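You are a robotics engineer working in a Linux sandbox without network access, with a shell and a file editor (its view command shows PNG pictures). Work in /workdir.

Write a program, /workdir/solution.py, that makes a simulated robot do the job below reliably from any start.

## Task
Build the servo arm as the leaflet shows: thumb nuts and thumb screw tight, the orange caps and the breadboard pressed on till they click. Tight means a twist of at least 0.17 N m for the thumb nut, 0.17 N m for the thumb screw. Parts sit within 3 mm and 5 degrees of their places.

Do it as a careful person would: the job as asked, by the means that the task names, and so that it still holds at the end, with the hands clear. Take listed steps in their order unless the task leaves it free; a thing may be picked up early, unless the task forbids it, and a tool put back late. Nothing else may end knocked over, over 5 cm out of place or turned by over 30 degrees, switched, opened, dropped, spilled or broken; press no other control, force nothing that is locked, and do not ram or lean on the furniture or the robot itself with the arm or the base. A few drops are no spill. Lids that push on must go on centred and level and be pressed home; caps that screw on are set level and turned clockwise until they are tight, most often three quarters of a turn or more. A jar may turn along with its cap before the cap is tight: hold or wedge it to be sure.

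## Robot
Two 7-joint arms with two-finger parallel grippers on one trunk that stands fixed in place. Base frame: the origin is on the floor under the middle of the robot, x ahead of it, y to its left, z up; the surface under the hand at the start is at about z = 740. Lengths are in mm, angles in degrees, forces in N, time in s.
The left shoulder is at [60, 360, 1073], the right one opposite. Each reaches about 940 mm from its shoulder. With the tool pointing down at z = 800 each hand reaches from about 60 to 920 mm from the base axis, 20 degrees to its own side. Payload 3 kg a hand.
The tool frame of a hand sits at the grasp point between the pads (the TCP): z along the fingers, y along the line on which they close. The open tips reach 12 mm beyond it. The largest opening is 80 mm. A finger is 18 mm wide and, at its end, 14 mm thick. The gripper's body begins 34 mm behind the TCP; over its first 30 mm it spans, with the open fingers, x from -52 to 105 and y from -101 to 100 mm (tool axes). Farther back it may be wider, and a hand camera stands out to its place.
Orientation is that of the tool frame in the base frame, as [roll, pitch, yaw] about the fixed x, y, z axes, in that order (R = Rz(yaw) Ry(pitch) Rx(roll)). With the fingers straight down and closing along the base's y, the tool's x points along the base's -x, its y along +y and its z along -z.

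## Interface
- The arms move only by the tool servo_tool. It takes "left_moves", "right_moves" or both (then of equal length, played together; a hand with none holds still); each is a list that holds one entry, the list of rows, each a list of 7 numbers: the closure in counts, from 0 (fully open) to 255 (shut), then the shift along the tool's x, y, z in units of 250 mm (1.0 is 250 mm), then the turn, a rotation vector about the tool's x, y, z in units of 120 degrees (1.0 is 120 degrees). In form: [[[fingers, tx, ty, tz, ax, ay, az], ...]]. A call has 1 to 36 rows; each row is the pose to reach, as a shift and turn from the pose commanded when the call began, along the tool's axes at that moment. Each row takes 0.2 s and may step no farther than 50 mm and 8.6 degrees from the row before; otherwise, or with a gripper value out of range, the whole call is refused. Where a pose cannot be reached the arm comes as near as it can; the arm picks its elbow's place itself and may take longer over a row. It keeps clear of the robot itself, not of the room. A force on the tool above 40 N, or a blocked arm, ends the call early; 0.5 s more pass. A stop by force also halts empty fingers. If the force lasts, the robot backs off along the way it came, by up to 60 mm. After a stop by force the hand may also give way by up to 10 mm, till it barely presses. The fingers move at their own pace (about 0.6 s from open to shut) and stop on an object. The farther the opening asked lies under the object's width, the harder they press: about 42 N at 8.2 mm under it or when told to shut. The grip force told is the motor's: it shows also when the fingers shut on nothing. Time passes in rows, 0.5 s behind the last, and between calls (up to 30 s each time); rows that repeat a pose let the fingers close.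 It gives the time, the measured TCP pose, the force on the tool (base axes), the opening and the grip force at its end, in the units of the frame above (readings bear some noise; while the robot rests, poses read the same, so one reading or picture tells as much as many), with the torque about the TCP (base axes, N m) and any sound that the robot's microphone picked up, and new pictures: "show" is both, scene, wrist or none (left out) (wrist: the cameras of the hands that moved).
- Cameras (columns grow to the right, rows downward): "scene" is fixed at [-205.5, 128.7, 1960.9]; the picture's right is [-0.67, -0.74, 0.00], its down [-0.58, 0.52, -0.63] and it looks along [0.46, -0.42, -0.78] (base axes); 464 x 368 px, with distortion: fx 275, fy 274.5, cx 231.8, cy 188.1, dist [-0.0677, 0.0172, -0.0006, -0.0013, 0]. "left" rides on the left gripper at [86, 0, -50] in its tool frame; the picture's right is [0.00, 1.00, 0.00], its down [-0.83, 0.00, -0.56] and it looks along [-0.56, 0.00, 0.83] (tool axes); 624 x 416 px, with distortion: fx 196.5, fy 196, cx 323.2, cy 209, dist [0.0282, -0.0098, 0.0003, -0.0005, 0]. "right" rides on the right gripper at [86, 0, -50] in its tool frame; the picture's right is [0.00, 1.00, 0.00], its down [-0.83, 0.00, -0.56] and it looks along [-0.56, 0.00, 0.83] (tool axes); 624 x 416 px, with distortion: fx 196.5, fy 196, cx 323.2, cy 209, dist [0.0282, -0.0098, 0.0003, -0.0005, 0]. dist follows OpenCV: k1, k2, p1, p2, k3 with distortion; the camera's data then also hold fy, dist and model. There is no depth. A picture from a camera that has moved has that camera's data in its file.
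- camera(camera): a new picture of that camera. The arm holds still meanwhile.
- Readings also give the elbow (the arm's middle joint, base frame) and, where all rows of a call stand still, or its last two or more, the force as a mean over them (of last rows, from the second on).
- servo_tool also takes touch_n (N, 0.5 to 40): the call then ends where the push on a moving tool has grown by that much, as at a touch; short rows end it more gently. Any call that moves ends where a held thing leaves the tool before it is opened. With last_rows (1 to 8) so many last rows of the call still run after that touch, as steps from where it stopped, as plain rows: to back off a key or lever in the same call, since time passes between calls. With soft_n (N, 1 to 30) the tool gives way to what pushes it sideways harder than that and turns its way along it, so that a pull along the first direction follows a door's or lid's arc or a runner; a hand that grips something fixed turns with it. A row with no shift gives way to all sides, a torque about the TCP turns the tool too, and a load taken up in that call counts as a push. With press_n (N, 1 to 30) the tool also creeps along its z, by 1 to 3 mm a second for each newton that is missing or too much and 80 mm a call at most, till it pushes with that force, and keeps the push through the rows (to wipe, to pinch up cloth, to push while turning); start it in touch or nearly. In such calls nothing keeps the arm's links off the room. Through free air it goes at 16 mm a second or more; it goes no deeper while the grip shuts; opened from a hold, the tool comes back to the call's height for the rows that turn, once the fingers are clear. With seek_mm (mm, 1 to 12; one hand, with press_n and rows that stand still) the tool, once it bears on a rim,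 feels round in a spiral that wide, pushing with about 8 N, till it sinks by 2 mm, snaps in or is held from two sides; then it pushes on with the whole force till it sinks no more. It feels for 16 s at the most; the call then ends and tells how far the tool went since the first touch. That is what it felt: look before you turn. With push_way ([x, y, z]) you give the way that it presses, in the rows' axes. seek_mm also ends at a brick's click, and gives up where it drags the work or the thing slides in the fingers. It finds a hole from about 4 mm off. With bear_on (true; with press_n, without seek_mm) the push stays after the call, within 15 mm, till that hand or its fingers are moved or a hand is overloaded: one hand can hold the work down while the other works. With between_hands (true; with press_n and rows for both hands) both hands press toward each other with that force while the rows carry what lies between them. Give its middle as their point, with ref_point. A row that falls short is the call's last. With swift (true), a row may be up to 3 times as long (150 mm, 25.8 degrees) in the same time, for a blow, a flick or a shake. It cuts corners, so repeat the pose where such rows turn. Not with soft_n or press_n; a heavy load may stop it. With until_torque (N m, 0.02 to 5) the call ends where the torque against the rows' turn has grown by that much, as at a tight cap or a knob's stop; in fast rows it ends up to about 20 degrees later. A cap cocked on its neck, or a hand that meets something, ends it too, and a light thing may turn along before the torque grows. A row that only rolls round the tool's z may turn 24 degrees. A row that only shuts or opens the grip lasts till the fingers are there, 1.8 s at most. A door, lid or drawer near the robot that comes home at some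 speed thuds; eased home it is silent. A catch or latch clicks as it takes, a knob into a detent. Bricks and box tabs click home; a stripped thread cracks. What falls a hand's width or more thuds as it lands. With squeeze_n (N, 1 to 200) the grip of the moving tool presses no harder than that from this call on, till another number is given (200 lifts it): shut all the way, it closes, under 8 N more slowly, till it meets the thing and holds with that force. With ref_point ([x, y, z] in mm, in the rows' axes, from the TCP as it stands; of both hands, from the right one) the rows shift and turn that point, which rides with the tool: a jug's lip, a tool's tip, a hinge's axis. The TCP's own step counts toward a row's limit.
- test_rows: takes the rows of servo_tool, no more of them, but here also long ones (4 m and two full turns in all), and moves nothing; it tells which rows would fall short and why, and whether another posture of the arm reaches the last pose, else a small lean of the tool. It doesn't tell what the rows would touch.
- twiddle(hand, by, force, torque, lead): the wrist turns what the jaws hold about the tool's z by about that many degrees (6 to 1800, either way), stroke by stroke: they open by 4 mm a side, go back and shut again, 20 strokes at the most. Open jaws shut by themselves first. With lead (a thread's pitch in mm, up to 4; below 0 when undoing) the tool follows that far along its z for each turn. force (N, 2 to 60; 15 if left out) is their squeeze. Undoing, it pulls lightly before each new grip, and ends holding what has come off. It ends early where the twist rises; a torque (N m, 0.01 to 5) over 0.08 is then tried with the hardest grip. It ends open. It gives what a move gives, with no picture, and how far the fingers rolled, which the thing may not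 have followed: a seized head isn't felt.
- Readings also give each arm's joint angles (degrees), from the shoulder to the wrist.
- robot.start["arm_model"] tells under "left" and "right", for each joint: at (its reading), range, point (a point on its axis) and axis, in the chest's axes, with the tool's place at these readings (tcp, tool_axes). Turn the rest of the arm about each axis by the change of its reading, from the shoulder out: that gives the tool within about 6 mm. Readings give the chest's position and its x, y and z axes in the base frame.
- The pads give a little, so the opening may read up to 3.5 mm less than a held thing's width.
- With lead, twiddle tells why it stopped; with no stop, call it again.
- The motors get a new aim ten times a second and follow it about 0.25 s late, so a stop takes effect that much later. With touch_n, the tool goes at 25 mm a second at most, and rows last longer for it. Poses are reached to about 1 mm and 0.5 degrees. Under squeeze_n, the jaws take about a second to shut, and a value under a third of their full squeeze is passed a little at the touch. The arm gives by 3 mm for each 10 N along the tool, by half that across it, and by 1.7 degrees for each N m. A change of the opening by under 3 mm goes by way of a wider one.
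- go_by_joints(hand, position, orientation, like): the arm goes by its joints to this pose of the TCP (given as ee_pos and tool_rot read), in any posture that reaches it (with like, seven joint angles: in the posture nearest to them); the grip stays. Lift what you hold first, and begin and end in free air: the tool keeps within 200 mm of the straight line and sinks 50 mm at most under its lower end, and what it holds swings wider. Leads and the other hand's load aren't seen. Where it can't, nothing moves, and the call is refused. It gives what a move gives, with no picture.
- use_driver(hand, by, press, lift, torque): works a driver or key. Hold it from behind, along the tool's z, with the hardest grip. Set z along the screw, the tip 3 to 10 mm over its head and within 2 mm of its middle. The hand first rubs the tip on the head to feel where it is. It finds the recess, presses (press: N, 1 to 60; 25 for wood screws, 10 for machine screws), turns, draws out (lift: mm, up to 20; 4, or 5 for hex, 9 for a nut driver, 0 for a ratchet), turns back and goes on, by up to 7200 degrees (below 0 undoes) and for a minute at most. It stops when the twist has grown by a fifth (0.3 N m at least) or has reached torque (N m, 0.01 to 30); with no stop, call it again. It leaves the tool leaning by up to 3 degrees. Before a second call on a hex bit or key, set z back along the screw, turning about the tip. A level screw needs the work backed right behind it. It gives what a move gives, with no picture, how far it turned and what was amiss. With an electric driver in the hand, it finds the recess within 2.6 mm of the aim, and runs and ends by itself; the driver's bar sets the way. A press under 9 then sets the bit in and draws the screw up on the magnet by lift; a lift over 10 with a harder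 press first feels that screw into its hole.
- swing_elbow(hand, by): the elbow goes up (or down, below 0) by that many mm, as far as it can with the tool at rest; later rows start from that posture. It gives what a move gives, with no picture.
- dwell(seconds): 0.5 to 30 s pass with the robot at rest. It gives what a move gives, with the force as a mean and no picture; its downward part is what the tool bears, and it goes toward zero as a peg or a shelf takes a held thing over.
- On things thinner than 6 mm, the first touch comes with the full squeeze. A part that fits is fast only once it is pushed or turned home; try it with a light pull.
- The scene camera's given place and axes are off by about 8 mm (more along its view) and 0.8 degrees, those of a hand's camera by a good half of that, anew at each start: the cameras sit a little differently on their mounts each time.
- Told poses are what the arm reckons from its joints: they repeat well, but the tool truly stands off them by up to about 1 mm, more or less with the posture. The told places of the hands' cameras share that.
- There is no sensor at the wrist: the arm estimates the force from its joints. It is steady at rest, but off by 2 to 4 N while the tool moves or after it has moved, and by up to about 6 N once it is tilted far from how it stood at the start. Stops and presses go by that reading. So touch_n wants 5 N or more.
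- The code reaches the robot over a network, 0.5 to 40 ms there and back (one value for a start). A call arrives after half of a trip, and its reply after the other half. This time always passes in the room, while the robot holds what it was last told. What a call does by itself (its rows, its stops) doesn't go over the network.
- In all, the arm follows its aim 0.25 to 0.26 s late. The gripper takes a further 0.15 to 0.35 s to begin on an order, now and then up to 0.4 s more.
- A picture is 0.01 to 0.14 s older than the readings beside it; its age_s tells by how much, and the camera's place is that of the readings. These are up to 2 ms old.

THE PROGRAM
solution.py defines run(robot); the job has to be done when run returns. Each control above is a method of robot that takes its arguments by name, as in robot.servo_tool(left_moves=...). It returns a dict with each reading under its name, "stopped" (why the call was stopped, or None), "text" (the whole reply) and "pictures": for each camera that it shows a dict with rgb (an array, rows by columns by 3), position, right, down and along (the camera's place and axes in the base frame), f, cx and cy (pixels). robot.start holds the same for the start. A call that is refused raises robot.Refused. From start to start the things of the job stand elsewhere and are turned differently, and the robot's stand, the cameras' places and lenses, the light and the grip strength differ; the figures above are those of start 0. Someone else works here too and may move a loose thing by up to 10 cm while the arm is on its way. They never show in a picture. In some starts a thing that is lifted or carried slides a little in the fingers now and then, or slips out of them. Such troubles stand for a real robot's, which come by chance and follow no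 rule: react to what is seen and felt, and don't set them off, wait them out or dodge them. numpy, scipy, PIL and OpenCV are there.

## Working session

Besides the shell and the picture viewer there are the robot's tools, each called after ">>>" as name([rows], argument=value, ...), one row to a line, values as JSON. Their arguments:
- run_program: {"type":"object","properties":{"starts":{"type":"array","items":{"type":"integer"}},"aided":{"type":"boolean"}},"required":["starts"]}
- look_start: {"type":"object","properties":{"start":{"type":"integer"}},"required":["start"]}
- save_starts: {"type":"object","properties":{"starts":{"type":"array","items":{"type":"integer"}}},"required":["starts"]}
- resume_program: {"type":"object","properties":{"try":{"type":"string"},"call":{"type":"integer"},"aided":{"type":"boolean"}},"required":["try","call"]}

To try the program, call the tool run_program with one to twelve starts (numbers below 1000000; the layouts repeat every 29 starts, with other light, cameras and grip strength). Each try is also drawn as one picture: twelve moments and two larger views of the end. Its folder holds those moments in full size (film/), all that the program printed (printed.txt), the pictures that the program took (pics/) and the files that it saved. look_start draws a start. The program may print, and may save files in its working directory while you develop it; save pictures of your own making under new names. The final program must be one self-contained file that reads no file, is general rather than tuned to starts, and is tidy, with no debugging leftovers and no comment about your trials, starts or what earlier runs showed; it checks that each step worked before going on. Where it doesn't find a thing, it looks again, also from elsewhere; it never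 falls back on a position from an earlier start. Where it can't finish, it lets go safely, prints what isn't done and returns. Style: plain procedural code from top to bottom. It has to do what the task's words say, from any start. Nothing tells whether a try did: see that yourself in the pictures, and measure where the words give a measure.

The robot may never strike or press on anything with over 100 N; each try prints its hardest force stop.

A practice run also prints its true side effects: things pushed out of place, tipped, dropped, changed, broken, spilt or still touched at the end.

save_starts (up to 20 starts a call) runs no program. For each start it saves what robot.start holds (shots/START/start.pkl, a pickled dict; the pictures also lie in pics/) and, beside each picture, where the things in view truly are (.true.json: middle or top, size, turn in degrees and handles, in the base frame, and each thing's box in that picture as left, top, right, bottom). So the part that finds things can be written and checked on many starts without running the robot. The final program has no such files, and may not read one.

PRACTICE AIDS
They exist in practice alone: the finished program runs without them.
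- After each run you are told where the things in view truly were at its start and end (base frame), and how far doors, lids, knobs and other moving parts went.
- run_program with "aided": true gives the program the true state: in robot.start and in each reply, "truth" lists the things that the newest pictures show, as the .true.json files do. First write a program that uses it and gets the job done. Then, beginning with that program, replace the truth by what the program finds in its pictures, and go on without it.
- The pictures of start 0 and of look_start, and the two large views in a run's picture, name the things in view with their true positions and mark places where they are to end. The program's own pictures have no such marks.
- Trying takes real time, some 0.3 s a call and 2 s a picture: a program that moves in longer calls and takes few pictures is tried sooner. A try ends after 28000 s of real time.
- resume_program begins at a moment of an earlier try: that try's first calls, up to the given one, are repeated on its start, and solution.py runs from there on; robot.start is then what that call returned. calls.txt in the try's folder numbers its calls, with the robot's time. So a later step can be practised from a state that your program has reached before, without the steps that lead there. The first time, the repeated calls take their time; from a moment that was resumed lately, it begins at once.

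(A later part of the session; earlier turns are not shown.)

```bash
cd /workdir; cat dev/src/40_find.py dev/src/60_plan.py
```

```text
# ------------------------------------------------------------------ finding parts

def told_camera(picture):
    return np.vstack([np.array([picture[key] for key in ('right', 'down', 'along', 'position')]).T, (0, 0, 0, 1)])


def take_picture(hand):
    servo(hand, [hand_pose(hand)], show='wrist')
    return prepare(reading['pictures'][hand], hand, hand_pose(hand))


def level_field(pictures, area, z):
    """The edges that lie at height z, as a map of the area merged from the pictures."""
    xs, ys = np.meshgrid(*area)
    points = np.dstack([xs, ys, np.full(xs.shape, z)]).astype(np.float32)
    coarse = cv2.resize(points, None, fx=0.2, fy=0.2)
    total, weights = 0, 0.1
    for picture in pictures:
        away = camera_of(picture)[:3, 3] - coarse
        weight = (away[..., 2] * 200 / norm(away, axis=2) ** 2) ** 3
        weight *= in_sight(picture, coarse.reshape(-1, 3), ()).reshape(weight.shape)
        weight = cv2.resize(weight.astype(np.float32), xs.shape[::-1])
        total = total + weight * edge_field(sample(picture['image'], project(picture, points)))
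        weights = weights + weight
    field = total / weights
    return cv2.GaussianBlur(np.dstack([field.real, field.imag]), (0, 0), 0.7)


def likely_places(kind, z, pictures, area, fields, others):
    """The poses at height z, off the other parts, where a part's upper outlines suit the pictures best."""
    edges = edges_facing(kind, np.array([0, 0, 1e5]))
    edges = edges[edges[:, 11] == 1]
    edges = edges[np.minimum(*((edges[:, 3:5] * np.roll(edges[:, 3:5], k, 0)).sum(1) for k in (-1, 1))) > 0.6]
    levels = 2 * np.round((z + edges[:, 2]) / 2)
    pitch = area[0][1] - area[0][0]
    spots, twists = (edges[:, 0] + 1j * edges[:, 1]) / pitch, (edges[:, 6] + 1j * edges[:, 7]) ** 2
    half = int(abs(spots).max()) + 2
    free = np.ones((len(area[1]), len(area[0])), np.float32)
    for part in others:
        cells = (carry(part['pose'], TOPS[part['kind']])[:, :2] - (area[0][0], area[1][0])) / pitch
        cv2.fillConvexPoly(free, cv2.convexHull(cells.astype(np.int32)), 0)
    free = cv2.erode(free, np.ones((3, 3)))[..., None]
    period = SYMMETRY.get(kind, 360) or 1
    found = []
    for yaw in np.arange(0, period, 120 / half):
        turn, merit = np.exp(1j * np.radians(yaw)), 0
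        for level in np.unique(levels):
            here = levels == level
            if here.mean() < 0.08:
                continue
            if level not in fields:
                fields[level] = level_field(pictures, area, level)
            stencil = np.zeros((2 * half + 1, 2 * half + 1), np.complex64)
            cells = np.round(spots[here] * turn + half * (1 + 1j))
            np.add.at(stencil, (cells.imag.astype(int), cells.real.astype(int)), twists[here] * turn ** 2)
            padded = cv2.copyMakeBorder(fields[level] * free, half, half, half, half, cv2.BORDER_CONSTANT)
            merit = merit + cv2.matchTemplate(padded, np.dstack([stencil.real, stencil.imag]), cv2.TM_CCORR)
        peaks = (merit == cv2.dilate(merit, np.ones((9, 9)))) & (merit > 0.5 * merit.max())
        found += [(merit[i, j], area[0][j], area[1][i], yaw) for i, j in zip(*np.nonzero(peaks))]
    kept = []
    for _, x, y, yaw in sorted(found, reverse=True):
        if all(np.hypot(x - a, y - b) > 8 or abs(wrap(yaw - c, min(period, 180))) > 30 for a, b, c in kept):
            kept.append((x, y, yaw))
        if len(kept) == (3 if half > 30 else 10):
            break
    return [pose(x, y, z, yaw + flip) for x, y, yaw in kept for flip in ((0, 180) if period == 360 else (0,))]


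def check_place(kind, place, pictures, others):
    """Fits a part near a pose in the pictures that show it best: how well they bear it out, and its pose."""
    movers = [('part', place)]
    distances = [norm(camera_of(picture)[:3, 3] - place[:3, 3]) for picture in pictures]
    views = [(sighting(pictures[k], kind, place, movers, others, 400), distances[k]) for k in np.argsort(distances)[:6]]
    views = [seen for seen, _ in sorted(views, key=lambda view: -len(view[0]['points']) / view[1] ** 2)[:4]]
    turn = 5 if SYMMETRY.get(kind, 360) else 0
    rough = sweep(views, 'part', grid(span(4.5, 1.5), span(4.5, 1.5), [0], [0], [0], span(2 * turn, 5)))
    shifts = fit(views, {'part': (3, 3, 0.3, 0, 0, turn)}, {'part': rough}, (3, 2.5, 2, 1.5))
    return support(views, shifts), place @ nudge(shifts['part'] * (1, 1, 0, 1, 1, 1))


def find(kind, pictures, area, fields, least=0.48):
    """Adds a part of this kind that the pictures show on the mat and that is not known yet."""
    others = [part for part in parts if part['state'] != 'held']
    for lift in {PROPPED.get(kind, 0): None, 0: None}:
        places = likely_places(kind, mat['height'] + lift, pictures, area, fields, others)
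        merit, place = max((check_place(kind, place, pictures, others) for place in places),
                           key=lambda result: result[0], default=(0, None))
        if merit > least:
            parts.append(dict(kind=kind, pose=place, state='loose'))
            return parts[-1]
    return None


def missing_kinds():
    wanted = ['base'] + [step['kind'] for step in STEPS]
    have = [part['kind'] for part in parts]
    return [kind for kind in SHAPES for _ in range(wanted.count(kind) - have.count(kind))]


def pad_sighting(pictures):
    """The open fingers' pads in the mean of one camera's pictures, which blurs all else."""
    image = np.mean([picture['image'] for picture in pictures], 0)
    starts, ends = np.vstack([PAD_EDGES, PAD_EDGES * (1, -1, 1)]).transpose(1, 0, 2)
    shares = np.linspace(0.15, 0.85, 30)[:, None, None]
    ways = (ends - starts) / norm(ends - starts, axis=1, keepdims=True)
    return dict(picture=dict(pictures[0], image=image, field=edge_field(image), place=np.eye(4)),
                points=(starts + shares * (ends - starts)).reshape(-1, 3), ways=np.tile(ways, (30, 1)),
                movers=[(pictures[0]['hand'], np.eye(4))])


def lift_all(by):
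    mat['height'] += by
    for part in parts:
        if part['state'] != 'held':
            part['pose'] = raised(part['pose'], by)


def calibrate(pictures, pads, windows):
    """Fits the cameras' mounts, the mat's height and the known parts to all the pictures at once."""
    slack = {'mat': (0, 0, 4, 0, 0, 0)}
    sightings = list(pads)
    for hand in HANDS:
        slack[hand], slack[hand, 'arm'] = (2, 2, 2, 0.6, 0.6, 0.6), (0.5, 0.5, 0.5, 0, 0, 0)
    for k, part in enumerate(parts):
        slack[k] = (2, 2, 0, 0, 0, 1)
        others = [other for other in parts if other is not part]
        for n, picture in enumerate(pictures):
            hand, place = picture['hand'], picture['place']
            slack['picture', n] = (0.3, 0.3, 0.3, 0.03, 0.03, 0.03)
            movers = [(hand, place), (('picture', n), place), ((hand, 'arm'), np.eye(4)), ('mat', np.eye(4)),
                      (k, part['pose'])]
            sightings.append(sighting(picture, part['kind'], part['pose'], movers, others))
    shifts = fit(sightings, slack, windows=windows)
    for hand in HANDS:
        mounts[hand] = inv(nudge(shifts[hand])) @ mounts[hand]
    for k, part in enumerate(parts):
        part['pose'] = part['pose'] @ nudge(shifts[k])
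    lift_all(shifts['mat'][2])


def photograph_mat(rise=0, turn=0):
    """Pictures of the whole working area, taken by each hand over its half."""
    pictures = []
    for hand in HANDS:
        take_over(hand)
        closure[hand] = 0
        for x, y, yaw in ((670, 250, 0), (790, 230, 0), (760, 110, -90), (660, 180, -90), (660, 40, 0), (740, -10, -30)):
            move(hand, pose(x, y * SIDE[hand], mat['height'] + 130 + rise, (yaw + turn) * SIDE[hand]))
            pictures.append(take_picture(hand))
    return pictures


def search_mat(kind):
    """Photographs the mat anew, checks the loose parts, and finds those that have gone from their places."""
    pictures = []
    for rise, turn in ((0, 0), (25, 25), (-10, -25)):
        pictures += photograph_mat(rise, turn)
        for part in [part for part in parts if part['state'] == 'loose']:
            merit, part['pose'] = check_place(part['kind'], part['pose'], pictures,
                                              [other for other in parts if other is not part])
            if merit < 0.45:
                forget(part)
        fields = {}
        for missing in missing_kinds():
            find(missing, pictures, (np.arange(520, 940, 1.5), np.arange(-420, 420, 1.5)), fields)
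        if loose(kind):
            return
    raise Trouble('cannot find the ' + kind)


def survey():
    """Calibrates the hand cameras and finds the kit."""
    mat.update(height=747, rests=np.array([[700, 0, 810]]))
    for hand in HANDS:
        mounts[hand] = inv(hand_pose(hand)) @ told_camera(machine.start['pictures'][hand])
    pictures = photograph_mat()
    pads = [pad_sighting([picture for picture in pictures if picture['hand'] == hand]) for hand in HANDS]
    for hand, seen in zip(HANDS, pads):
        rough = sweep([seen], hand, grid(span(12, 1), span(12, 1), span(15, 1), [0], [0], [0]))
        mounts[hand] = inv(nudge(fit([seen], {hand: (3, 3, 3, 0, 0, 0)}, {hand: rough})[hand])) @ mounts[hand]
    fields = {}
    for kind in ('base', 'boom', 'clamp', 'mount', 'counterweight', 'counterweight'):
        find(kind, pictures, (np.arange(530, 940, 2), np.arange(-410, 410, 2)), fields, least=0.35)
    calibrate(pictures, pads, (7, 6, 5, 5, 4, 4))
    calibrate(pictures, pads, (4, 3, 3, 2.5, 2, 2))
    parts.clear()
    for rise, turn in ((25, 25), (-10, -25), (None, None)):
        fields = {}
        for kind in missing_kinds():
            find(kind, pictures, (np.arange(550, 920, 1.5), np.arange(-390, 390, 1.5)), fields)
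        if not missing_kinds():
            break
        if rise is None:
            raise Trouble('cannot find the ' + ', '.join(missing_kinds()))
        pictures += photograph_mat(rise, turn)
    calibrate(pictures, pads, (2.5, 2, 1.5, 1.5))
    built['base'] = next(part for part in parts if part['kind'] == 'base')
    built['base']['state'] = 'built'
    propped = [part for part in parts if part['pose'][2, 3] > mat['height'] + 1]
    mat['rests'] = np.vstack([rest_points(part) for part in propped] + [np.empty((0, 3))])
    mat['kit'] = cv2.convexHull(standing_points(parts)[:, :2].astype(np.float32))


def rest_points(part):
    """The top of the rests or the holder that a part came on."""
    outlines, top = {
        'mount': ([oblong(8, 48, -30), oblong(8, 48, 30)], 0), 'clamp': ([oblong(8, 48, -30), oblong(8, 48, 30)], 0),
        'boom': ([oblong(8, 56, -45), oblong(8, 56, 55)], 0), 'cover': ([oblong(36, 8, 0, -12), oblong(36, 8, 0, 12)], 0),
        'thumb screw': ([ring(8)], 16)}[part['kind']]
    return carry(part['pose'], top_points([prism(outline, top - 1, top) for outline in outlines]))


# ------------------------------------------------------------------ choosing grasps

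def clearance(place, opening, points):
    """The room between points and a hand that comes down to a pose with its fingers this far apart."""
    x, y, z = carry(inv(place), points).T
    thickness = np.clip(14 + 0.75 * (z - 3), 14, 27)
    finger = np.maximum.reduce([abs(x) - 9.5, opening / 2 - abs(y), abs(y) - opening / 2 - thickness,
                                2 + 2.5 * (-TIP - z)])
    body = np.maximum.reduce([abs(x) - 32, abs(y) - 103, 34 - z])
    camera = np.maximum.reduce([x - 56, -118 - x, abs(y) - 22, 37 - z])
    return min(finger.min(), body.min(), camera.min())


def strain(hand, place, opening, points):
    """How awkward a pose is for a hand: nothing if it is easy, infinite if it is no good."""
    spare, turn = reach_to_spare(hand, place), abs(wrist_turn(hand, place))
    far_side = carry(place, np.array([(-118, 0, 40), (0, 110, 40), (0, -110, 40)]))[:, 0].max()
    if spare < 2 or turn > 156 or far_side > mat['kit'][..., 0].max() + 75:
        return np.inf
    room = clearance(place, opening, points)
    if room < 1:
        return np.inf
    return max(0, 20 - spare) ** 2 / 40 + max(0, 7 - room) ** 2 / 3 + (turn / 110) ** 2


def grips(part):
    """The ways to hold a part, as its pose in the hand and a cost for leaning or being off the middle."""
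    x, y, tip, turn, _ = GRASPS[part['kind']]
    tip = max(tip, mat['height'] + 0.7 - part['pose'][2, 3])
    turns = np.arange(0, 360, 15) - yaw_of(part['pose']) if turn is None else (turn, turn + 180)
    leans = (0,) if part['kind'] in (*THREAD, *PRESSED) else (0, -5, 5, -10, 10)
    shifts = (0, -8, 8, -16, 16) if part['kind'] in ('mount', 'clamp') else (0,)
    for turn, lean, shift in itertools.product(turns, leans, shifts):
        yield inv(pose(x + shift, y, tip + TIP + 0.15 * abs(lean), turn, lean)), abs(lean) / 3 + abs(shift) / 8


def opening_for(part):
    return GRASPS[part['kind']][4] + (5.5 if 'finger' in part['kind'] else 8)


def best_carry(part, goal, hands=HANDS, points=None):
    """The easiest way for one hand to take a part to a goal, as (cost, hand, grip, goal), or None."""
    if points is None:
        points = standing_points([other for other in parts if other is not part])
    period = SYMMETRY.get(part['kind'], 360)
    spins = np.arange(0, 360, period) if period else np.arange(0, 360, 15) + yaw_of(part['pose']) - yaw_of(goal)
    goals = [goal @ pose(yaw=spin) for spin in spins]
    known = {}

    def cost_at(hand, place):
        key = hand, (np.round(place, 2) + 0).tobytes()
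        if key not in known:
            known[key] = strain(hand, place, opening_for(part), points)
        return known[key]

    best = None
    for hand, (grip, cost) in itertools.product(hands, grips(part)):
        taking = part['pose'] @ inv(grip)
        cost += cost_at(hand, taking)
        for end in goals if cost < (best[0] if best else np.inf) else ():
            giving = end @ inv(grip)
            total = cost + cost_at(hand, giving) + abs(wrist_turn(hand, giving) - wrist_turn(hand, taking)) / 150
            if total < (best[0] if best else np.inf):
                best = total, hand, grip, end
    return best


def best_stroke(hand, part, goal):
    """The longest clockwise turn that a hand can give a part at its goal: the hand's first yaw, and how far."""
    points = standing_points([other for other in parts if other is not part])
    spot = carry(goal, np.array([0, 0, GRASPS[part['kind']][2] + TIP]))
    yaws = np.arange(360, -360, -5)
    free = [strain(hand, pose(*spot, yaw), opening_for(part) + 3, points) < np.inf for yaw in yaws] + [False]
    first, length = max(((yaw, 5 * (free.index(False, k) - k - 1)) for k, yaw in enumerate(yaws)), key=lambda run: run[1])
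    return first - max(0, length - 240) / 2, min(length, 240)


def seat(step, host):
    """Where the leaflet wants a step's part. The boom goes along the base, whatever play its horn has."""
    place = host['pose']
    if step['kind'] == 'boom':
        place = pose(*place[:3, 3], yaw_of(built['base']['pose']))
    return place @ pose(*step['place'])


def outlook(steps):
    """The parts of these steps as they will stand, each on the one before."""
    hosts, coming = dict(built), []
    for step in steps:
        hosts[step['kind']] = dict(kind=step['kind'], pose=seat(step, hosts[step['host']]), state='built')
        coming.append(hosts[step['kind']])
    return coming


def free_spots(part, points):
    """Places on the mat with room round them for a part, the nearest first."""
    x, y, width, height = cv2.boundingRect(mat['kit'])
    spots = [spot for spot in grid(np.arange(x, x + width, 15), np.arange(y, y + height, 15))
             if cv2.pointPolygonTest(mat['kit'], tuple(spot), True) > 12]
    nearby = KDTree(points[:, :2])
    for spot in sorted(spots, key=lambda spot: norm(spot - part['pose'][:2, 3])):
        place = pose(*spot, mat['height'], yaw_of(built['base']['pose']))
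        if nearby.query(carry(place, TOPS[part['kind']])[:, :2])[0].min() > 22:
            yield place


def best_stopover(part, goal, coming=()):
    """The easiest way to a free spot from which a part gets to its goal even once the coming parts are on."""
    others = [other for other in parts if other is not part]
    later = standing_points(others + list(coming))
    best = None
    for place in free_spots(part, later):
        onward = best_carry(dict(part, pose=place), goal, points=later)
        first = onward and best_carry(part, place)
        if first and (not best or first[0] + onward[0] < best[0]):
            best = first[0] + onward[0], *first[1:]
            if best[0] < 8:
                break
    return best
```

```bash
cd /workdir; awk '/=== clamp/{f=1} f' runs/025_start6/log.txt | cut -c1-260 | head -150
```

```text
=== clamp call 235 t 364 real 490
  REL base [769.6 -20.1 749.2] -89.9 clamp [-20.0 -0.3 38.0 -0.0]; mount [-20.4 -0.6 32.9 -0.2]; counte [-124.7 0.6 29.0 -0.0]; counte [-125.0 -0.1 9.0 0.0]; pan se [-20.1 -0.4 11.9 0.9]; glide  [111.8 0.0 9.0 0.0]; sleeve [22.4 0.4 9.0 0.0]; sleeve [-62.4 -0.
  236 move      r n5 [769.4 -0.2 939.5] y90 e[-1.0 -0.3 0.7] 0.0 F[-2.1 0.6 -1.2] Tz0.03 w43.7/0.0 t366 1.5s 
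  237 move      r n12 [560.0 -430.0 939.5] y0 e[-1.3 0.2 -0.3] 0.3 F[-0.2 0.7 0.4] Tz0.02 w43.7/0.1 t369 2.5s 
  238 move      l n10 [618.6 89.2 899.5] y-75 e[1.0 0.3 0.3] 0.1 F[-1.1 -0.9 -0.8] Tz0.03 w79.8/0.0 t372 2.1s 
  239 move      l n5 [618.6 89.2 816.5] y-75 e[-0.1 0.2 0.2] 0.2 F[-1.7 -2.5 -0.5] Tz-0.03 w79.8/0.1 t373 1.2s 
  LOOK 240 dz0.09 mat749.6 base:70; count:82; count:78; SUB thumb nut 0.95 d[-0.7 0.7 0.0]; T-thumb[-0.0 -0.1 0.6]0 2.0s
  241 move      l n5 [618.0 89.9 794.6] y-75 e[0.2 -0.2 -0.0] 0.2 F[-1.5 -1.3 0.7] Tz0.06 w32.5/0.0 t376 1.7s 
  242 move      l n5 [618.0 89.9 769.6] y-75 e[-0.3 0.1 0.3] 0.3 F[-1.2 -1.0 0.3] Tz0.03 w32.5/0.1 t377 2.0s {'touch_n': 10}
  243 move      l n2 [618.0 89.9 766.6] y-75 e[-0.2 0.2 0.2] 0.2 F[-0.2 -0.7 -0.4] Tz0.03 w32.5/0.1 t378 0.8s 
  244 pick      l n4 [617.8 90.1 766.8] y-75 e[0.0 0.0 0.0] 0.0 F[-0.2 -1.0 -0.3] Tz0.07 w23.4/39.1 t380 2.3s 
  245 move      l n5 [617.8 90.1 849.5] y-75 e[0.5 0.2 -0.9] 0.1 F[0.7 -0.3 -0.5] Tz-0.11 w23.4/38.6 t382 2.8s 
  246 move      l n16 [769.2 42.1 849.5] y50 e[-0.7 -1.1 0.8] 0.5 F[-2.2 -3.5 0.1] Tz-0.03 w23.1/38.8 t385 5.6s 
  LOOK 247 dz0.02 mat749.6 SUB base 0.95 d[0.2 -0.1 -0.1]; clamp:86; mount:58; count:81; count:61; pan s:81; HELD thumb nut 0.91 d[-0.1 -0.0 -3.5] r[-0.0 0.3 0.0]; T-base[0.4 0.1 0.3]0; T-thumb[-0.2 -0.6 1.0]0 2.5s
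  248 move      l n3 [769.1 41.9 831.0] y50 e[0.6 0.3 0.2] 0.1 F[-0.5 -0.2 -1.0] Tz0.13 w23.1/39.3 t388 1.7s 
  LOOK 249 dz0.15 mat749.8 SUB base 0.96 d[-0.0 0.1 0.0]; clamp:86; mount:81; count:79; count:72; pan s:81; HELD thumb nut 0.85 d[-0.0 0.0 0.0] r[0.0 0.2 0.0]; T-base[0.5 0.1 0.5]0; T-thumb[-0.1 -0.6 0.6]0 2.6s
  250 move      l n2 [769.2 41.9 825.1] y50 e[-0.1 -0.3 -0.3] 0.2 F[-0.1 -0.8 -1.9] Tz0.03 w23.1/39.5 t390 3.2s 
  251 move      l n4 [769.1 41.6 820.1] y50 e[-0.2 -0.2 1.8] 0.0 F[-2.5 -0.3 4.0] Tz0.05 w23.1/39.1 t391 4.7s 
  252 move      l n1 [768.9 41.4 829.1] y50 e[-0.1 0.2 -3.2] 0.0 F[-0.3 -1.7 -1.6] Tz0.02 w23.1/39.3 t393 3.5s 
  253 move      l n1 [769.2 41.9 831.1] y50 e[0.1 -0.3 1.5] 0.2 F[-1.7 -1.5 -0.8] Tz0.00 w23.1/39.2 t394 2.2s 
  LOOK 254 dz-0.15 mat749.6 SUB base 0.95 d[0.2 -1.6 -0.6]; clamp:85; mount:65; count:83; count:75; pan s:86; HELD thumb nut 0.87 d[-0.1 0.0 -0.0] r[0.0 0.2 0.0]; T-base[-0.1 -0.1 0.3]-0; T-thumb[-0.6 -0.3 0.8]0 tilt1 2.5s
  255 move      l n2 [768.2 41.7 825.0] y49 e[0.4 0.3 0.2] 0.3 F[-0.9 -1.3 0.6] Tz0.00 w23.1/38.7 t396 2.3s 
  256 insert    l n1 [768.3 41.8 825.1] y49 e[0.4 0.2 0.2] 0.2 F[-0.6 -2.0 0.8] Tz0.01 w23.1/38.8 t397 2.8s 
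  257 insert    l n1 [768.4 41.8 825.1] y49 e[-0.4 -0.7 0.3] 0.2 F[-0.7 -1.6 0.9] Tz-0.04 w23.1/39.0 t398 1.8s 
  258 insert    l n1 [768.2 41.5 825.1] y49 e[-0.1 -0.1 -0.0] 0.5 F[-0.8 -1.9 -0.5] Tz0.02 w23.1/39.5 t398 2.1s 
  259 move      l n4 [768.1 41.4 820.0] y49 e[-0.2 -0.1 1.8] 0.1 F[-1.8 0.0 4.7] Tz0.09 w23.1/38.9 t400 4.2s 
    ! 260 servo_tool the left tool went since the first touch: [-0.5, 0.1, 0.0] | stopped in row 2 (left hand): it sank and bears again, or is held from two sides; the commanded pose is now the measured one
  260 try_step  l n2 [767.9 41.3 821.8] y49 e[-0.5 0.1 0.0] 1.1 F[3.8 -3.2 -1.8] Tz0.11 w23.1/39.1 t404 18.0s {'press_n': 8, 'seek_mm': 3}
  261 move      l n1 [767.4 41.4 829.0] y49 e[-0.2 0.0 -0.7] 0.1 F[1.7 -1.1 0.3] Tz-0.01 w23.1/38.7 t406 3.5s 
  262 move      l n1 [768.2 41.7 831.0] y49 e[-0.0 -0.1 1.3] 0.2 F[0.0 -0.8 -0.8] Tz-0.01 w23.1/39.0 t407 2.1s 
  LOOK 263 dz0.00 mat749.6 SUB base 0.95 d[-0.7 -0.9 0.4]; clamp:86; mount:75; count:84; count:78; pan s:83; HELD thumb nut 0.88 d[-0.1 0.0 0.1] r[0.1 0.4 0.0]; T-base[0.0 0.6 0.3]-0; T-thumb[-0.4 -0.7 0.6]0 tilt1 2.4s
  264 move      l n2 [766.8 42.3 824.9] y50 e[-0.1 -0.7 0.4] 0.4 F[0.0 -1.7 -2.0] Tz0.12 w23.1/39.4 t410 3.0s 
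  265 insert    l n1 [766.8 42.1 825.0] y50 e[-0.5 -0.1 -0.0] 0.2 F[-1.1 -1.8 -0.8] Tz-0.01 w23.1/39.0 t410 2.7s 
  266 insert    l n1 [766.7 42.2 824.9] y50 e[0.5 0.8 -0.2] 0.1 F[-0.5 -1.1 -1.2] Tz0.14 w23.1/38.6 t411 2.6s 
  267 insert    l n1 [766.9 42.5 824.9] y50 e[-0.8 -0.5 -0.3] 0.1 F[0.1 -1.4 -0.2] Tz0.03 w23.1/38.6 t412 2.7s 
  268 insert    l n1 [766.6 42.2 824.8] y50 e[0.3 0.6 -0.1] 0.1 F[-0.1 -1.6 0.2] Tz0.09 w23.1/39.2 t412 2.4s 
  269 move      l n4 [766.9 42.8 819.9] y50 e[0.0 -0.5 2.1] 0.1 F[-2.3 -0.9 4.3] Tz0.01 w23.1/39.0 t414 4.7s 
    ! 270 servo_tool the left tool went since the first touch: [-0.1, 0.0, 0.0] | stopped in row 2 (left hand): it sank and bears again, or is held from two sides; the commanded pose is now the measured one
  270 try_step  l n2 [766.9 42.3 822.0] y50 e[-0.1 0.0 -0.1] 0.4 F[1.2 -1.8 -0.3] Tz0.03 w23.1/38.8 t417 14.4s {'press_n': 8, 'seek_mm': 3}
  271 move      l n1 [766.8 42.3 828.9] y50 e[-0.5 0.3 0.1] 0.1 F[-0.3 -0.7 -1.8] Tz0.03 w23.1/39.5 t418 4.0s 
  272 move      l n1 [766.8 42.3 830.9] y50 e[-0.2 0.3 -0.1] 0.2 F[-0.4 0.1 -1.1] Tz-0.06 w23.1/38.8 t419 1.4s 
  LOOK 273 dz-0.12 mat749.5 SUB base 0.95 d[-0.0 -0.3 -0.0]; clamp:89; mount:82; count:80; count:66; pan s:82; HELD thumb nut 0.88 d[-0.2 -0.0 -0.1] r[-0.0 0.4 0.0]; T-base[-0.2 -0.4 0.2]-0; T-thumb[-0.2 -0.6 1.1]0 2.9s
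  274 move      l n2 [766.6 42.4 824.9] y50 e[0.2 -0.3 0.5] 0.2 F[0.8 -1.6 -0.2] Tz0.07 w23.1/38.9 t421 2.9s 
  275 move      l n5 [766.8 42.1 819.9] y50 e[0.1 0.0 2.1] 0.1 F[-1.6 -1.0 4.3] Tz0.04 w23.1/38.8 t423 5.4s 
    ! 276 servo_tool the left tool went since the first touch: [-0.1, 0.0, 0.0] | stopped in row 2 (left hand): it sank and bears again, or is held from two sides; the commanded pose is now the measured one
  276 try_step  l n2 [766.9 42.1 822.0] y50 e[-0.1 0.0 -0.1] 0.4 F[1.8 -2.7 -0.9] Tz0.07 w23.1/39.3 t426 15.5s {'press_n': 8, 'seek_mm': 3}
  277 move      l n1 [766.8 42.1 828.9] y50 e[-0.9 0.2 0.3] 0.2 F[-0.4 -1.4 -0.1] Tz0.21 w23.1/39.5 t427 3.3s 
  278 move      l n1 [765.9 42.3 845.9] y50 e[-0.2 0.4 -0.3] 0.0 F[-1.0 -1.1 -0.9] Tz0.05 w23.1/38.4 t428 1.6s 
  279 move      l n16 [617.9 90.2 845.9] y-75 e[0.8 0.0 -0.1] 0.3 F[-0.5 -1.5 -0.9] Tz0.06 w23.1/39.1 t432 6.8s 
  280 move      l n3 [617.9 90.2 792.3] y-75 e[-0.5 -0.3 0.4] 0.2 F[-0.9 -1.6 0.9] Tz-0.03 w23.1/38.9 t433 2.1s 
    ! 281 servo_tool stopped in row 9 (left hand): TOUCH
  281 move      l n9 [617.9 90.2 769.8] y-75 e[0.1 -0.4 0.7] 0.3 F[-0.4 0.3 0.7] Tz-0.05 w23.1/38.9 t436 3.9s {'touch_n': 8}
  282 let_go    l n3 [618.0 89.8 770.5] y-75 e[0.0 0.0 0.0] 0.0 F[-0.9 0.3 0.8] Tz-0.06 w32.2/0.0 t437 1.8s 
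  283 move      l n6 [618.0 89.8 810.5] y-75 e[-0.5 0.5 0.5] 0.1 F[-1.1 -1.2 -1.2] Tz-0.04 w32.2/0.1 t439 1.8s 
  LOOK 284 dz0.35 mat749.9 base:69; clamp:72; mount:87; count:86; count:85; SUB thumb nut 0.94 d[-0.1 0.1 0.0]; T-thumb[-0.1 -0.0 1.0]0 2.2s
  285 move      l n2 [617.6 90.4 837.6] y-75 e[0.8 -0.1 -0.4] 0.1 F[1.1 -2.3 -0.6] Tz-0.02 w79.8/0.1 t441 1.8s 
  286 move      l n1 [617.9 90.0 837.6] y-75 e[-0.2 -0.3 0.3] 0.2 F[0.0 -2.6 1.0] Tz-0.07 w79.8/0.2 t442 0.9s 
  287 move      l n2 [617.9 90.0 817.0] y-75 e[0.1 -0.5 -0.5] 0.2 F[0.1 -0.9 1.3] Tz0.12 w79.8/0.2 t443 1.2s 
  LOOK 288 dz-0.14 mat749.7 base:67; count:86; count:82; SUB thumb nut 0.94 d[0.3 -0.3 0.0]; T-thumb[0.1 -0.3 0.8]0 2.0s
  289 move      l n5 [618.1 89.7 794.8] y-75 e[-0.1 0.0 -0.0] 0.2 F[0.1 -0.3 1.3] Tz0.07 w32.2/0.0 t446 1.9s 
  290 move      l n5 [618.1 89.7 769.8] y-75 e[-0.1 0.4 0.4] 0.3 F[-0.9 -1.1 -0.8] Tz0.03 w32.2/0.1 t447 1.7s {'touch_n': 10}
  291 move      l n2 [618.1 89.7 766.8] y-75 e[0.7 -0.2 -0.4] 0.2 F[0.0 -0.9 0.2] Tz0.09 w32.2/0.0 t448 1.2s 
  292 pick      l n1 [618.3 89.6 766.7] y-75 e[0.4 -0.2 -0.3] 0.2 F[0.3 -0.8 0.5] Tz0.07 w32.2/0.1 t449 0.8s 
  293 pick      l n1 [618.3 89.6 766.7] y-75 e[-0.5 0.6 0.9] 0.6 F[0.4 -1.2 -1.1] Tz-0.04 w32.2/0.0 t450 0.8s 
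  294 pick      l n1 [618.0 89.8 767.1] y-75 e[0.1 0.3 -1.0] 0.2 F[-0.2 -1.8 0.0] Tz0.05 w32.2/0.0 t450 0.9s 
  295 pick      l n1 [618.1 89.8 766.6] y-75 e[-0.1 -0.3 0.5] 0.0 F[0.0 -1.4 0.3] Tz0.05 w32.2/0.2 t451 0.8s 
  296 pick      l n4 [618.0 89.5 767.1] y-75 e[0.0 0.0 -0.1] 0.0 F[-0.4 -1.0 0.4] Tz0.12 w23.4/39.4 t453 2.8s 
  297 move      l n5 [618.0 89.5 849.6] y-75 e[-0.3 -0.2 -0.5] 0.0 F[-0.7 -0.7 -0.2] Tz-0.02 w23.4/39.0 t454 3.3s 
  298 move      l n16 [767.2 42.5 849.6] y50 e[-0.0 0.0 0.3] 0.5 F[1.0 -1.5 0.7] Tz0.02 w23.4/38.7 t458 7.8s 
  LOOK 299 dz-0.07 mat749.6 SUB base 0.94 d[-0.1 0.0 -0.0]; clamp:86; mount:82; count:87; count:62; pan s:81; HELD thumb nut 0.89 d[-0.1 -0.0 -0.1] r[-0.0 0.2 0.0]; T-base[0.2 -0.5 0.3]-0; T-thumb[0.1 -0.5 1.3]0 2.8s
  300 move      l n3 [767.3 42.6 827.6] y50 e[-0.3 -0.1 -0.1] 0.1 F[-1.4 -1.6 0.1] Tz0.08 w23.4/38.9 t460 2.8s 
  LOOK 301 dz0.05 mat749.7 SUB base 0.95 d[0.1 -0.1 0.0]; clamp:89; mount:86; count:83; count:74; pan s:77; HELD thumb nut 0.90 d[-0.0 -0.1 -0.0] r[-0.1 0.1 0.0]; T-base[0.1 -0.6 0.4]0; T-thumb[-0.2 -0.6 1.0]0 2.8s
  302 move      l n2 [767.2 42.5 821.6] y50 e[0.1 0.1 0.3] 0.2 F[-0.9 -0.9 1.3] Tz0.04 w23.4/39.1 t462 3.0s 
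  303 move      l n5 [767.3 42.6 816.6] y50 e[-0.2 -0.4 1.9] 0.1 F[-1.0 -1.8 4.3] Tz0.02 w23.4/38.8 t464 7.7s 
  304 move      l n1 [767.1 42.2 825.6] y50 e[0.1 0.0 -3.0] 0.1 F[-1.3 -2.1 0.7] Tz-0.09 w23.4/38.9 t465 5.4s 
  305 move      l n1 [767.2 42.5 827.6] y50 e[-0.2 -0.0 0.3] 0.4 F[0.4 -4.0 0.1] Tz-0.04 w23.4/39.0 t466 1.4s 
  LOOK 306 dz0.11 mat749.8 SUB base 0.95 d[0.0 0.0 -0.0]; clamp:90; mount:87; count:81; count:67; pan s:81; HELD thumb nut 0.88 d[-0.0 0.0 -0.0] r[0.0 0.1 0.0]; T-base[0.1 0.4 0.5]-0; T-thumb[-0.0 -0.8 1.0]0 2.2s
  307 move      l n2 [767.2 42.5 821.8] y50 e[0.7 0.4 0.2] 0.5 F[0.2 -2.4 0.3] Tz-0.01 w23.4/38.4 t468 2.7s 
  308 insert    l n1 [767.4 42.6 821.8] y50 e[-0.1 -0.4 0.3] 0.3 F[0.0 -2.2 0.3] Tz-0.01 w23.4/38.7 t468 3.0s 
  309 move      l n5 [767.3 42.2 816.8] y50 e[-0.4 0.1 1.8] 0.1 F[-2.1 -1.1 4.3] Tz0.04 w23.4/39.3 t470 5.9s 
    ! 310 servo_tool the left tool went since the first touch: [-0.1, 0.0, 0.0] | stopped in row 2 (left hand): it sank and bears again, or is held from two sides; the commanded pose is now the measured one
  310 try_step  l n2 [766.9 42.3 818.6] y50 e[0.0 0.0 0.0] 0.6 F[0.4 -1.3 -0.7] Tz0.16 w23.4/39.1 t474 15.4s {'press_n': 8, 'seek_mm': 3}
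  311 move      l n1 [766.9 42.3 825.8] y50 e[-0.6 0.2 -0.2] 0.0 F[0.0 -1.1 -0.8] Tz-0.03 w23.4/38.6 t475 3.0s 
  312 move      l n1 [767.2 42.5 827.8] y50 e[-0.2 -0.1 0.1] 0.1 F[-0.2 -1.1 -1.2] Tz0.15 w23.4/39.0 t475 1.1s 
  LOOK 313 dz-0.18 mat749.6 SUB base 0.95 d[-0.0 -0.0 0.0]; clamp:90; mount:85; count:81; count:71; pan s:86; HELD thumb nut 0.90 d[-0.1 0.0 -0.0] r[0.1 0.5 0.0]; T-base[0.0 0.4 0.3]-0; T-thumb[-0.1 -0.6 1.1]0 2.6s
  314 move      l n2 [767.2 42.5 821.6] y50 e[-0.1 -0.2 0.3] 0.4 F[-0.5 -0.4 0.3] Tz0.00 w23.4/38.8 t477 2.7s 
  315 move      l n5 [767.1 42.3 816.6] y50 e[0.0 -0.2 2.0] 0.0 F[-1.2 1.0 4.8] Tz0.14 w23.4/38.8 t479 7.5s 
    ! 316 servo_tool the left tool went since the first touch: [0.0, 0.0, 0.0] | stopped in row 2 (left hand): it sank and bears again, or is held from two sides; the commanded pose is now the measured one
  316 try_step  l n2 [767.1 42.1 818.6] y50 e[0.0 0.0 -0.1] 0.2 F[1.3 -1.3 0.1] Tz0.11 w23.4/39.1 t483 18.6s {'press_n': 8, 'seek_mm': 3}
  317 move      l n1 [767.1 42.1 825.6] y50 e[-0.4 0.2 -0.5] 0.0 F[-0.7 -2.3 -1.4] Tz-0.03 w23.4/39.6 t484 2.9s 
  318 move      l n1 [767.2 42.5 827.6] y50 e[0.2 -0.2 0.2] 0.3 F[-0.5 -2.1 -0.6] Tz0.01 w23.4/39.0 t484 1.2s 
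  LOOK 319 dz0.04 mat749.7 SUB base 0.95 d[0.2 0.1 0.0]; clamp:89; mount:85; count:75; count:76; pan s:84; HELD thumb nut 0.90 d[-0.1 -0.0 0.0] r[-0.0 0.3 0.0]; T-base[0.2 0.2 0.4]-0; T-thumb[0.3 -1.0 0.5]0 2.5s
  320 move      l n2 [767.3 42.3 821.7] y50 e[0.2 0.0 0.1] 0.2 F[-0.3 -3.2 -0.5] Tz0.03 w23.4/38.7 t486 2.9s 
  321 move      l n5 [767.5 42.3 816.7] y50 e[-0.3 -0.2 2.0] 0.1 F[-2.8 -3.1 4.0] Tz-0.03 w23.4/39.3 t488 6.7s 
    ! 322 servo_tool the left tool went since the first touch: [0.0, 0.0, -0.1] | stopped in row 2 (left hand): it sank and bears again, or is held from two sides; the commanded pose is now the measured one
  322 try_step  l n2 [767.2 42.1 818.7] y50 e[0.0 0.0 -0.1] 0.4 F[-1.2 -2.3 -1.0] Tz0.11 w23.4/39.0 t493 21.4s {'press_n': 8, 'seek_mm': 3}
  323 move      l n1 [767.2 42.1 825.7] y50 e[1.0 -0.5 1.5] 0.2 F[-0.5 -0.6 0.9] Tz-0.09 w23.4/38.6 t494 3.7s 
  324 move      l n1 [768.2 41.6 842.7] y50 e[-0.7 0.7 -2.6] 0.3 F[-0.4 -0.9 -0.8] Tz-0.11 w23.4/38.7 t494 1.1s 
  325 move      l n16 [618.2 89.5 842.7] y-75 e[-0.1 0.2 -1.2] 0.1 F[-0.6 -2.5 -1.1] Tz0.04 w23.4/38.8 t499 7.0s 
  326 move      l n3 [618.2 89.5 789.1] y-75 e[0.1 -0.5 1.2] 0.2 F[-0.4 -1.7 -0.3] Tz-0.05 w23.4/38.5 t501 3.0s 
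  327 move      l n9 [618.2 89.5 766.6] y-75 e[0.0 -0.3 0.4] 0.3 F[-0.5 -1.8 -0.3] Tz0.05 w23.4/38.9 t503 4.2s {'touch_n': 8}
  328 let_go    l n3 [618.2 89.2 767.0] y-75 e[0.0 0.1 0.0] 0.0 F[0.2 -1.8 -0.9] Tz0.06 w32.5/0.1 t504 1.6s 
  329 move      l n6 [618.2 89.3 807.0] y-75 e[0.1 0.7 -0.3] 0.1 F[-0.5 -1.3 -1.0] Tz0.11 w32.5/0.1 t506 2.3s 
  LOOK 330 dz-0.14 mat749.5 base:62; clamp:55; mount:88; count:87; count:85; SUB thumb nut 0.93 d[-0.2 0.2 -0.0]; sleev:68; T-thumb[-0.1 -0.1 0.7]0 2.3s
  331 move      l n2 [618.3 89.9 837.2] y-75 e[-0.4 -0.4 0.4] 0.1 F[0.1 -1.6 0.3] Tz0.06 w80.1/0.0 t509 1.8s 
  332 move      l n1 [617.9 89.9 837.2] y-75 e[0.7 0.5 -0.1] 0.4 F[-0.9 -0.8 1.5] Tz-0.12 w80.1/0.0 t510 0.9s 
  333 move      l n2 [617.9 89.9 816.7] y-75 e[-0.3 -0.1 0.0] 0.5 F[-1.9 -1.4 -0.1] Tz0.10 w80.1/0.2 t510 1.2s 
  LOOK 334 dz0.12 mat749.6 base:68; count:86; count:83; SUB thumb nut 0.93 d[-0.1 0.0 -0.0]; T-thumb[-0.1 -0.1 0.8]0 2.3s
  335 move      l n5 [617.9 89.9 794.8] y-75 e[0.0 -0.3 0.0] 0.3 F[-0.6 -2.1 -0.1] Tz0.02 w32.8/0.0 t513 2.1s 
  336 move      l n6 [617.9 89.9 769.8] y-75 e[0.3 -0.0 1.0] 0.3 F[-0.8 -1.1 -0.5] Tz0.19 w32.8/0.1 t515 2.1s {'touch_n': 10}
  337 move      l n2 [617.9 89.9 766.8] y-75 e[-0.3 0.6 -0.5] 0.5 F[-1.8 0.2 1.1] Tz0.04 w32.8/0.1 t516 1.1s 
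  338 pick      l n1 [617.8 90.1 766.6] y-75 e[-0.3 -0.0 -0.2] 0.4 F[-1.5 -0.6 1.0] Tz0.08 w32.8/0.1 t516 0.9s 
  339 pick      l n1 [617.8 90.0 766.7] y-75 e[0.6 0.1 -0.4] 0.3 F[-0.7 -0.9 0.4] Tz0.10 w32.8/0.1 t517 1.0s 
  340 pick      l n1 [618.0 90.0 766.6] y-75 e[0.4 0.0 -0.2] 0.2 F[-1.1 -1.3 0.5] Tz0.06 w32.8/0.1 t518 0.8s 
  341 pick      l n1 [618.0 90.0 766.7] y-75 e[-0.4 -0.9 0.9] 0.1 F[-1.2 -1.0 1.5] Tz0.10 w32.8/0.2 t519 0.8s 
  342 pick      l n4 [617.6 89.1 767.6] y-75 e[-0.1 0.0 0.0] 0.1 F[-2.2 -1.0 0.9] Tz0.02 w23.4/39.2 t520 2.5s 
  343 move      l n5 [617.5 89.1 850.2] y-75 e[-0.6 0.6 -0.6] 0.2 F[0.9 -1.5 -0.2] Tz0.07 w23.4/38.7 t522 3.7s 
  344 move      l n16 [767.4 43.0 850.2] y50 e[-0.1 -0.5 0.4] 0.7 F[0.1 -0.9 0.0] Tz0.15 w23.4/39.0 t526 8.3s 
  LOOK 345 dz0.02 mat749.7 SUB base 0.95 d[0.0 0.2 0.1]; clamp:86; mount:85; count:81; count:61; pan s:89; HELD thumb nut 0.85 d[-0.1 0.1 -0.0] r[0.0 0.3 0.0]; T-base[0.1 -0.6 0.4]-0; T-thumb[-0.3 -0.9 1.2]0 2.4s
  346 move      l n3 [767.6 43.0 828.2] y50 e[0.5 0.0 -0.4] 0.2 F[-1.5 -0.6 0.5] Tz-0.01 w23.4/39.2 t528 2.8s 
  LOOK 347 dz-0.09 mat749.6 SUB base 0.96 d[0.1 0.2 0.0]; clamp:91; mount:85; count:83; count:77; pan s:85; HELD thumb nut 0.89 d[-0.0 0.0 -0.0] r[0.1 0.1 0.0]; T-base[0.3 -0.6 0.3]-0; T-thumb[-0.4 -0.4 1.0]0 tilt1 2.2s
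  348 move      l n2 [767.8 42.9 822.1] y50 e[-0.5 -0.7 0.3] 0.2 F[-0.4 0.1 -0.7] Tz0.10 w23.4/38.9 t530 3.6s 
  349 insert    l n1 [767.6 42.7 822.2] y50 e[0.6 0.6 -0.1] 0.1 F[-0.3 0.5 -0.5] Tz0.08 w23.4/38.5 t531 2.2s 
  350 insert    l n1 [767.9 43.0 822.1] y50 e[0.3 0.3 0.1] 0.1 F[-0.4 0.3 -0.6] Tz0.09 w23.4/38.8 t532 2.5s 
  351 insert    l n1 [767.9 43.0 822.1] y50 e[-0.6 -0.5 0.2] 0.6 F[-0.9 -0.4 -0.6] Tz0.04 w23.4/39.0 t532 2.2s 
  352 insert    l n1 [767.6 42.8 822.2] y50 e[-0.1 0.4 -0.6] 0.6 F[0.9 -2.4 -1.7] Tz0.01 w23.4/39.3 t533 2.4s 
  353 move      l n4 [767.5 43.2 817.1] y50 e[-0.2 -0.4 2.1] 0.0 F[-0.9 -1.4 2.3] Tz0.00 w23.4/38.9 t534 4.7s 
  354 move      l n1 [767.3 42.8 826.1] y50 e[0.1 0.1 -2.4] 0.1 F[0.9 -2.0 -1.5] Tz0.02 w23.4/38.9 t535 3.5s 
  355 move      l n1 [767.8 42.9 828.1] y50 e[-0.2 0.4 0.6] 0.3 F[-0.3 -0.9 -2.2] Tz0.06 w23.4/39.4 t536 1.1s 
  LOOK 356 dz0.14 mat749.7 SUB base 0.95 d[-0.3 -0.1 -0.0]; clamp:91; mount:84; count:82; count:74; pan s:86; HELD thumb nut 0.88 d[-0.1 0.0 0.0] r[0.0 0.3 0.0]; T-base[0.2 -0.4 0.4]-0; T-thumb[0.1 -0.4 0.7]0 tilt1 2.7s
  357 move      l n2 [767.7 43.1 822.3] y50 e[0.1 0.1 0.1] 0.3 F[0.0 -1.8 -0.9] Tz0.03 w23.4/38.6 t538 2.7s 
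  358 move      l n5 [767.8 43.2 817.3] y50 e[-0.4 -0.6 2.0] 0.1 F[-3.2 -1.7 3.3] Tz0.19 w23.4/38.7 t540 6.6s 
    ! 359 servo_tool the left tool went since the first touch: [-0.2, 0.1, 0.0] | stopped in row 2 (left hand): it sank and bears again, or is held from two sides; the commanded pose is now the measured one
  359 try_step  l n2 [767.4 42.6 819.3] y50 e[-0.2 0.1 0.0] 0.8 F[2.8 -2.3 -1.4] Tz0.04 w23.4/38.7 t545 23.8s {'press_n': 8, 'seek_mm': 3}
  360 move      l n1 [767.2 42.7 826.3] y50 e[-0.2 0.4 -0.3] 0.1 F[0.3 -2.4 -0.9] Tz0.02 w23.4/39.1 t546 5.0s 
  361 move      l n1 [767.7 43.1 828.3] y50 e[-0.4 -0.1 0.0] 0.3 F[-0.5 -1.7 -0.4] Tz-0.08 w23.4/39.0 t546 1.1s 
  LOOK 362 dz0.11 mat749.8 SUB base 0.95 d[-0.1 -0.3 0.0]; clamp:90; mount:82; count:80; count:69; pan s:77; HELD thumb nut 0.90 d[-0.1 0.0 -0.0] r[0.0 0.3 0.0]; T-base[-0.1 -0.3 0.5]-0; T-thumb[-0.2 -0.6 0.6]0 2.2s
  363 move      l n2 [767.4 43.2 822.4] y50 e[0.1 -0.5 0.4] 0.2 F[-0.1 -0.7 -0.3] Tz0.16 w23.4/39.1 t548 3.1s 
  364 insert    l n1 [767.4 43.1 822.5] y50 e[-0.0 -0.3 -1.0] 0.1 F[0.4 -0.2 -0.3] Tz0.01 w23.4/38.7 t549 2.9s 
  365 insert    l n1 [767.4 43.1 822.1] y50 e[-0.4 0.8 0.1] 0.4 F[0.9 -0.8 0.4] Tz0.02 w23.4/39.1 t550 2.0s 
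  366 insert    l n1 [767.3 43.4 822.4] y50 e[1.0 -0.0 0.4] 0.3 F[0.4 -1.2 0.1] Tz0.13 w23.4/39.0 t551 2.6s 
  367 insert    l n1 [767.7 43.3 822.5] y50 e[-0.5 -0.3 0.2] 0.0 F[0.2 -2.4 -0.7] Tz0.12 w23.4/38.6 t551 2.9s 
  368 move      l n5 [767.2 43.0 817.4] y50 e[0.2 0.0 1.7] 0.1 F[-1.0 -0.8 3.2] Tz0.13 w23.4/39.2 t553 6.3s 
    ! 369 servo_tool the left tool went since the first touch: [0.0, 0.0, -0.1] | stopped in row 2 (left hand): it sank and bears again, or is held from two sides; the commanded pose is now the measured one
  369 try_step  l n2 [767.4 43.0 819.1] y50 e[0.0 0.1 -0.1] 0.5 F[0.2 -2.8 1.0] Tz0.06 w23.4/38.7 t557 19.7s {'press_n': 8, 'seek_mm': 3}
  370 move      l n1 [767.4 43.1 826.4] y50 e[-0.2 0.0 -0.4] 0.0 F[-0.5 -1.5 -1.5] Tz0.10 w23.4/39.0 t558 3.5s 
  371 move      l n1 [767.4 43.2 828.4] y50 e[0.2 -0.2 0.4] 0.2 F[-0.6 -1.0 -1.9] Tz-0.02 w23.4/39.3 t559 1.4s 
  LOOK 372 dz-0.14 mat749.7 SUB base 0.94 d[0.0 0.5 -0.0]; clamp:89; mount:82; count:81; count:75; pan s:86; HELD thumb nut 0.88 d[-0.1 0.0 -0.0] r[0.0 0.3 0.0]; T-base[0.4 -0.4 0.4]-0; T-thumb[0.1 -0.5 0.7]0 2.7s
  373 move      l n2 [767.9 43.2 822.3] y50 e[-0.0 -0.3 0.3] 0.1 F[-0.4 0.1 -0.8] Tz0.05 w23.4/38.8 t561 3.1s 
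  374 move      l n5 [767.9 42.9 817.3] y50 e[-0.5 0.2 2.1] 0.1 F[-2.9 -0.1 3.1] Tz0.00 w23.4/39.0 t562 5.5s 
```

```bash
cd /workdir; awk '/=== clamp/{f=1} f' runs/025_start6/log.txt | tail -n +150 | grep -nE 'twist|thread|SEARCH|FOUND|Dropped|left the|tighten|FAILED|TRUTH' | cut -c1-220 | head -30; cat runs/025_start6/printed.txt | cut -c1-300 | tail -20
```

```text
7:  SEARCH thumb nut 379 missing ['thumb nut']
23:  FOUND [('thumb nut', '[618.0 90.0 749.7]', 0, ['T-thumb[-0.0 -0.0 0.7]0'])] missing []
24:  TRUTH ard arm base [767.0, -19.0, 778.0] y-90 t0 | ounterweight [767.0, 106.0, 788.0] y-105 t0 | pacer sleeve [767.0, 43.0, 770.0] y-108 t0 |  servo mount [766.0, 2.0, 784.0] y-90 t0 | pan servo [766.0, 2.0, 783.0] 
73:  SEARCH thumb nut 451 missing ['thumb nut']
89:  FOUND [('thumb nut', '[623.3 89.7 749.7]', 0, ['T-thumb[0.3 -0.3 0.7]0'])] missing []
90:  TRUTH ard arm base [767.0, -19.0, 778.0] y-90 t0 | ounterweight [766.0, 106.0, 788.0] y-105 t0 | pacer sleeve [767.0, 43.0, 770.0] y-108 t0 |  servo mount [766.0, 1.0, 784.0] y-90 t0 | pan servo [766.0, 2.0, 783.0] 
316:FAILED Traceback (most recent call last):
Traceback (most recent call last):
  File "/workdir/dev/hs.py", line 98, in steps
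    K[0]=k; C.carry_out(STEPS[k]); ckpt(STEPS[k]['kind'],k=k+1); rel()
            ~~~~~~~~~~~^^^^^^^^^^
  File "/workdir/dev/core.py", line 1207, in carry_out
    raise Trouble('cannot get the ' + step['kind'] + ' to its place')
core.Trouble: cannot get the thumb nut to its place
```

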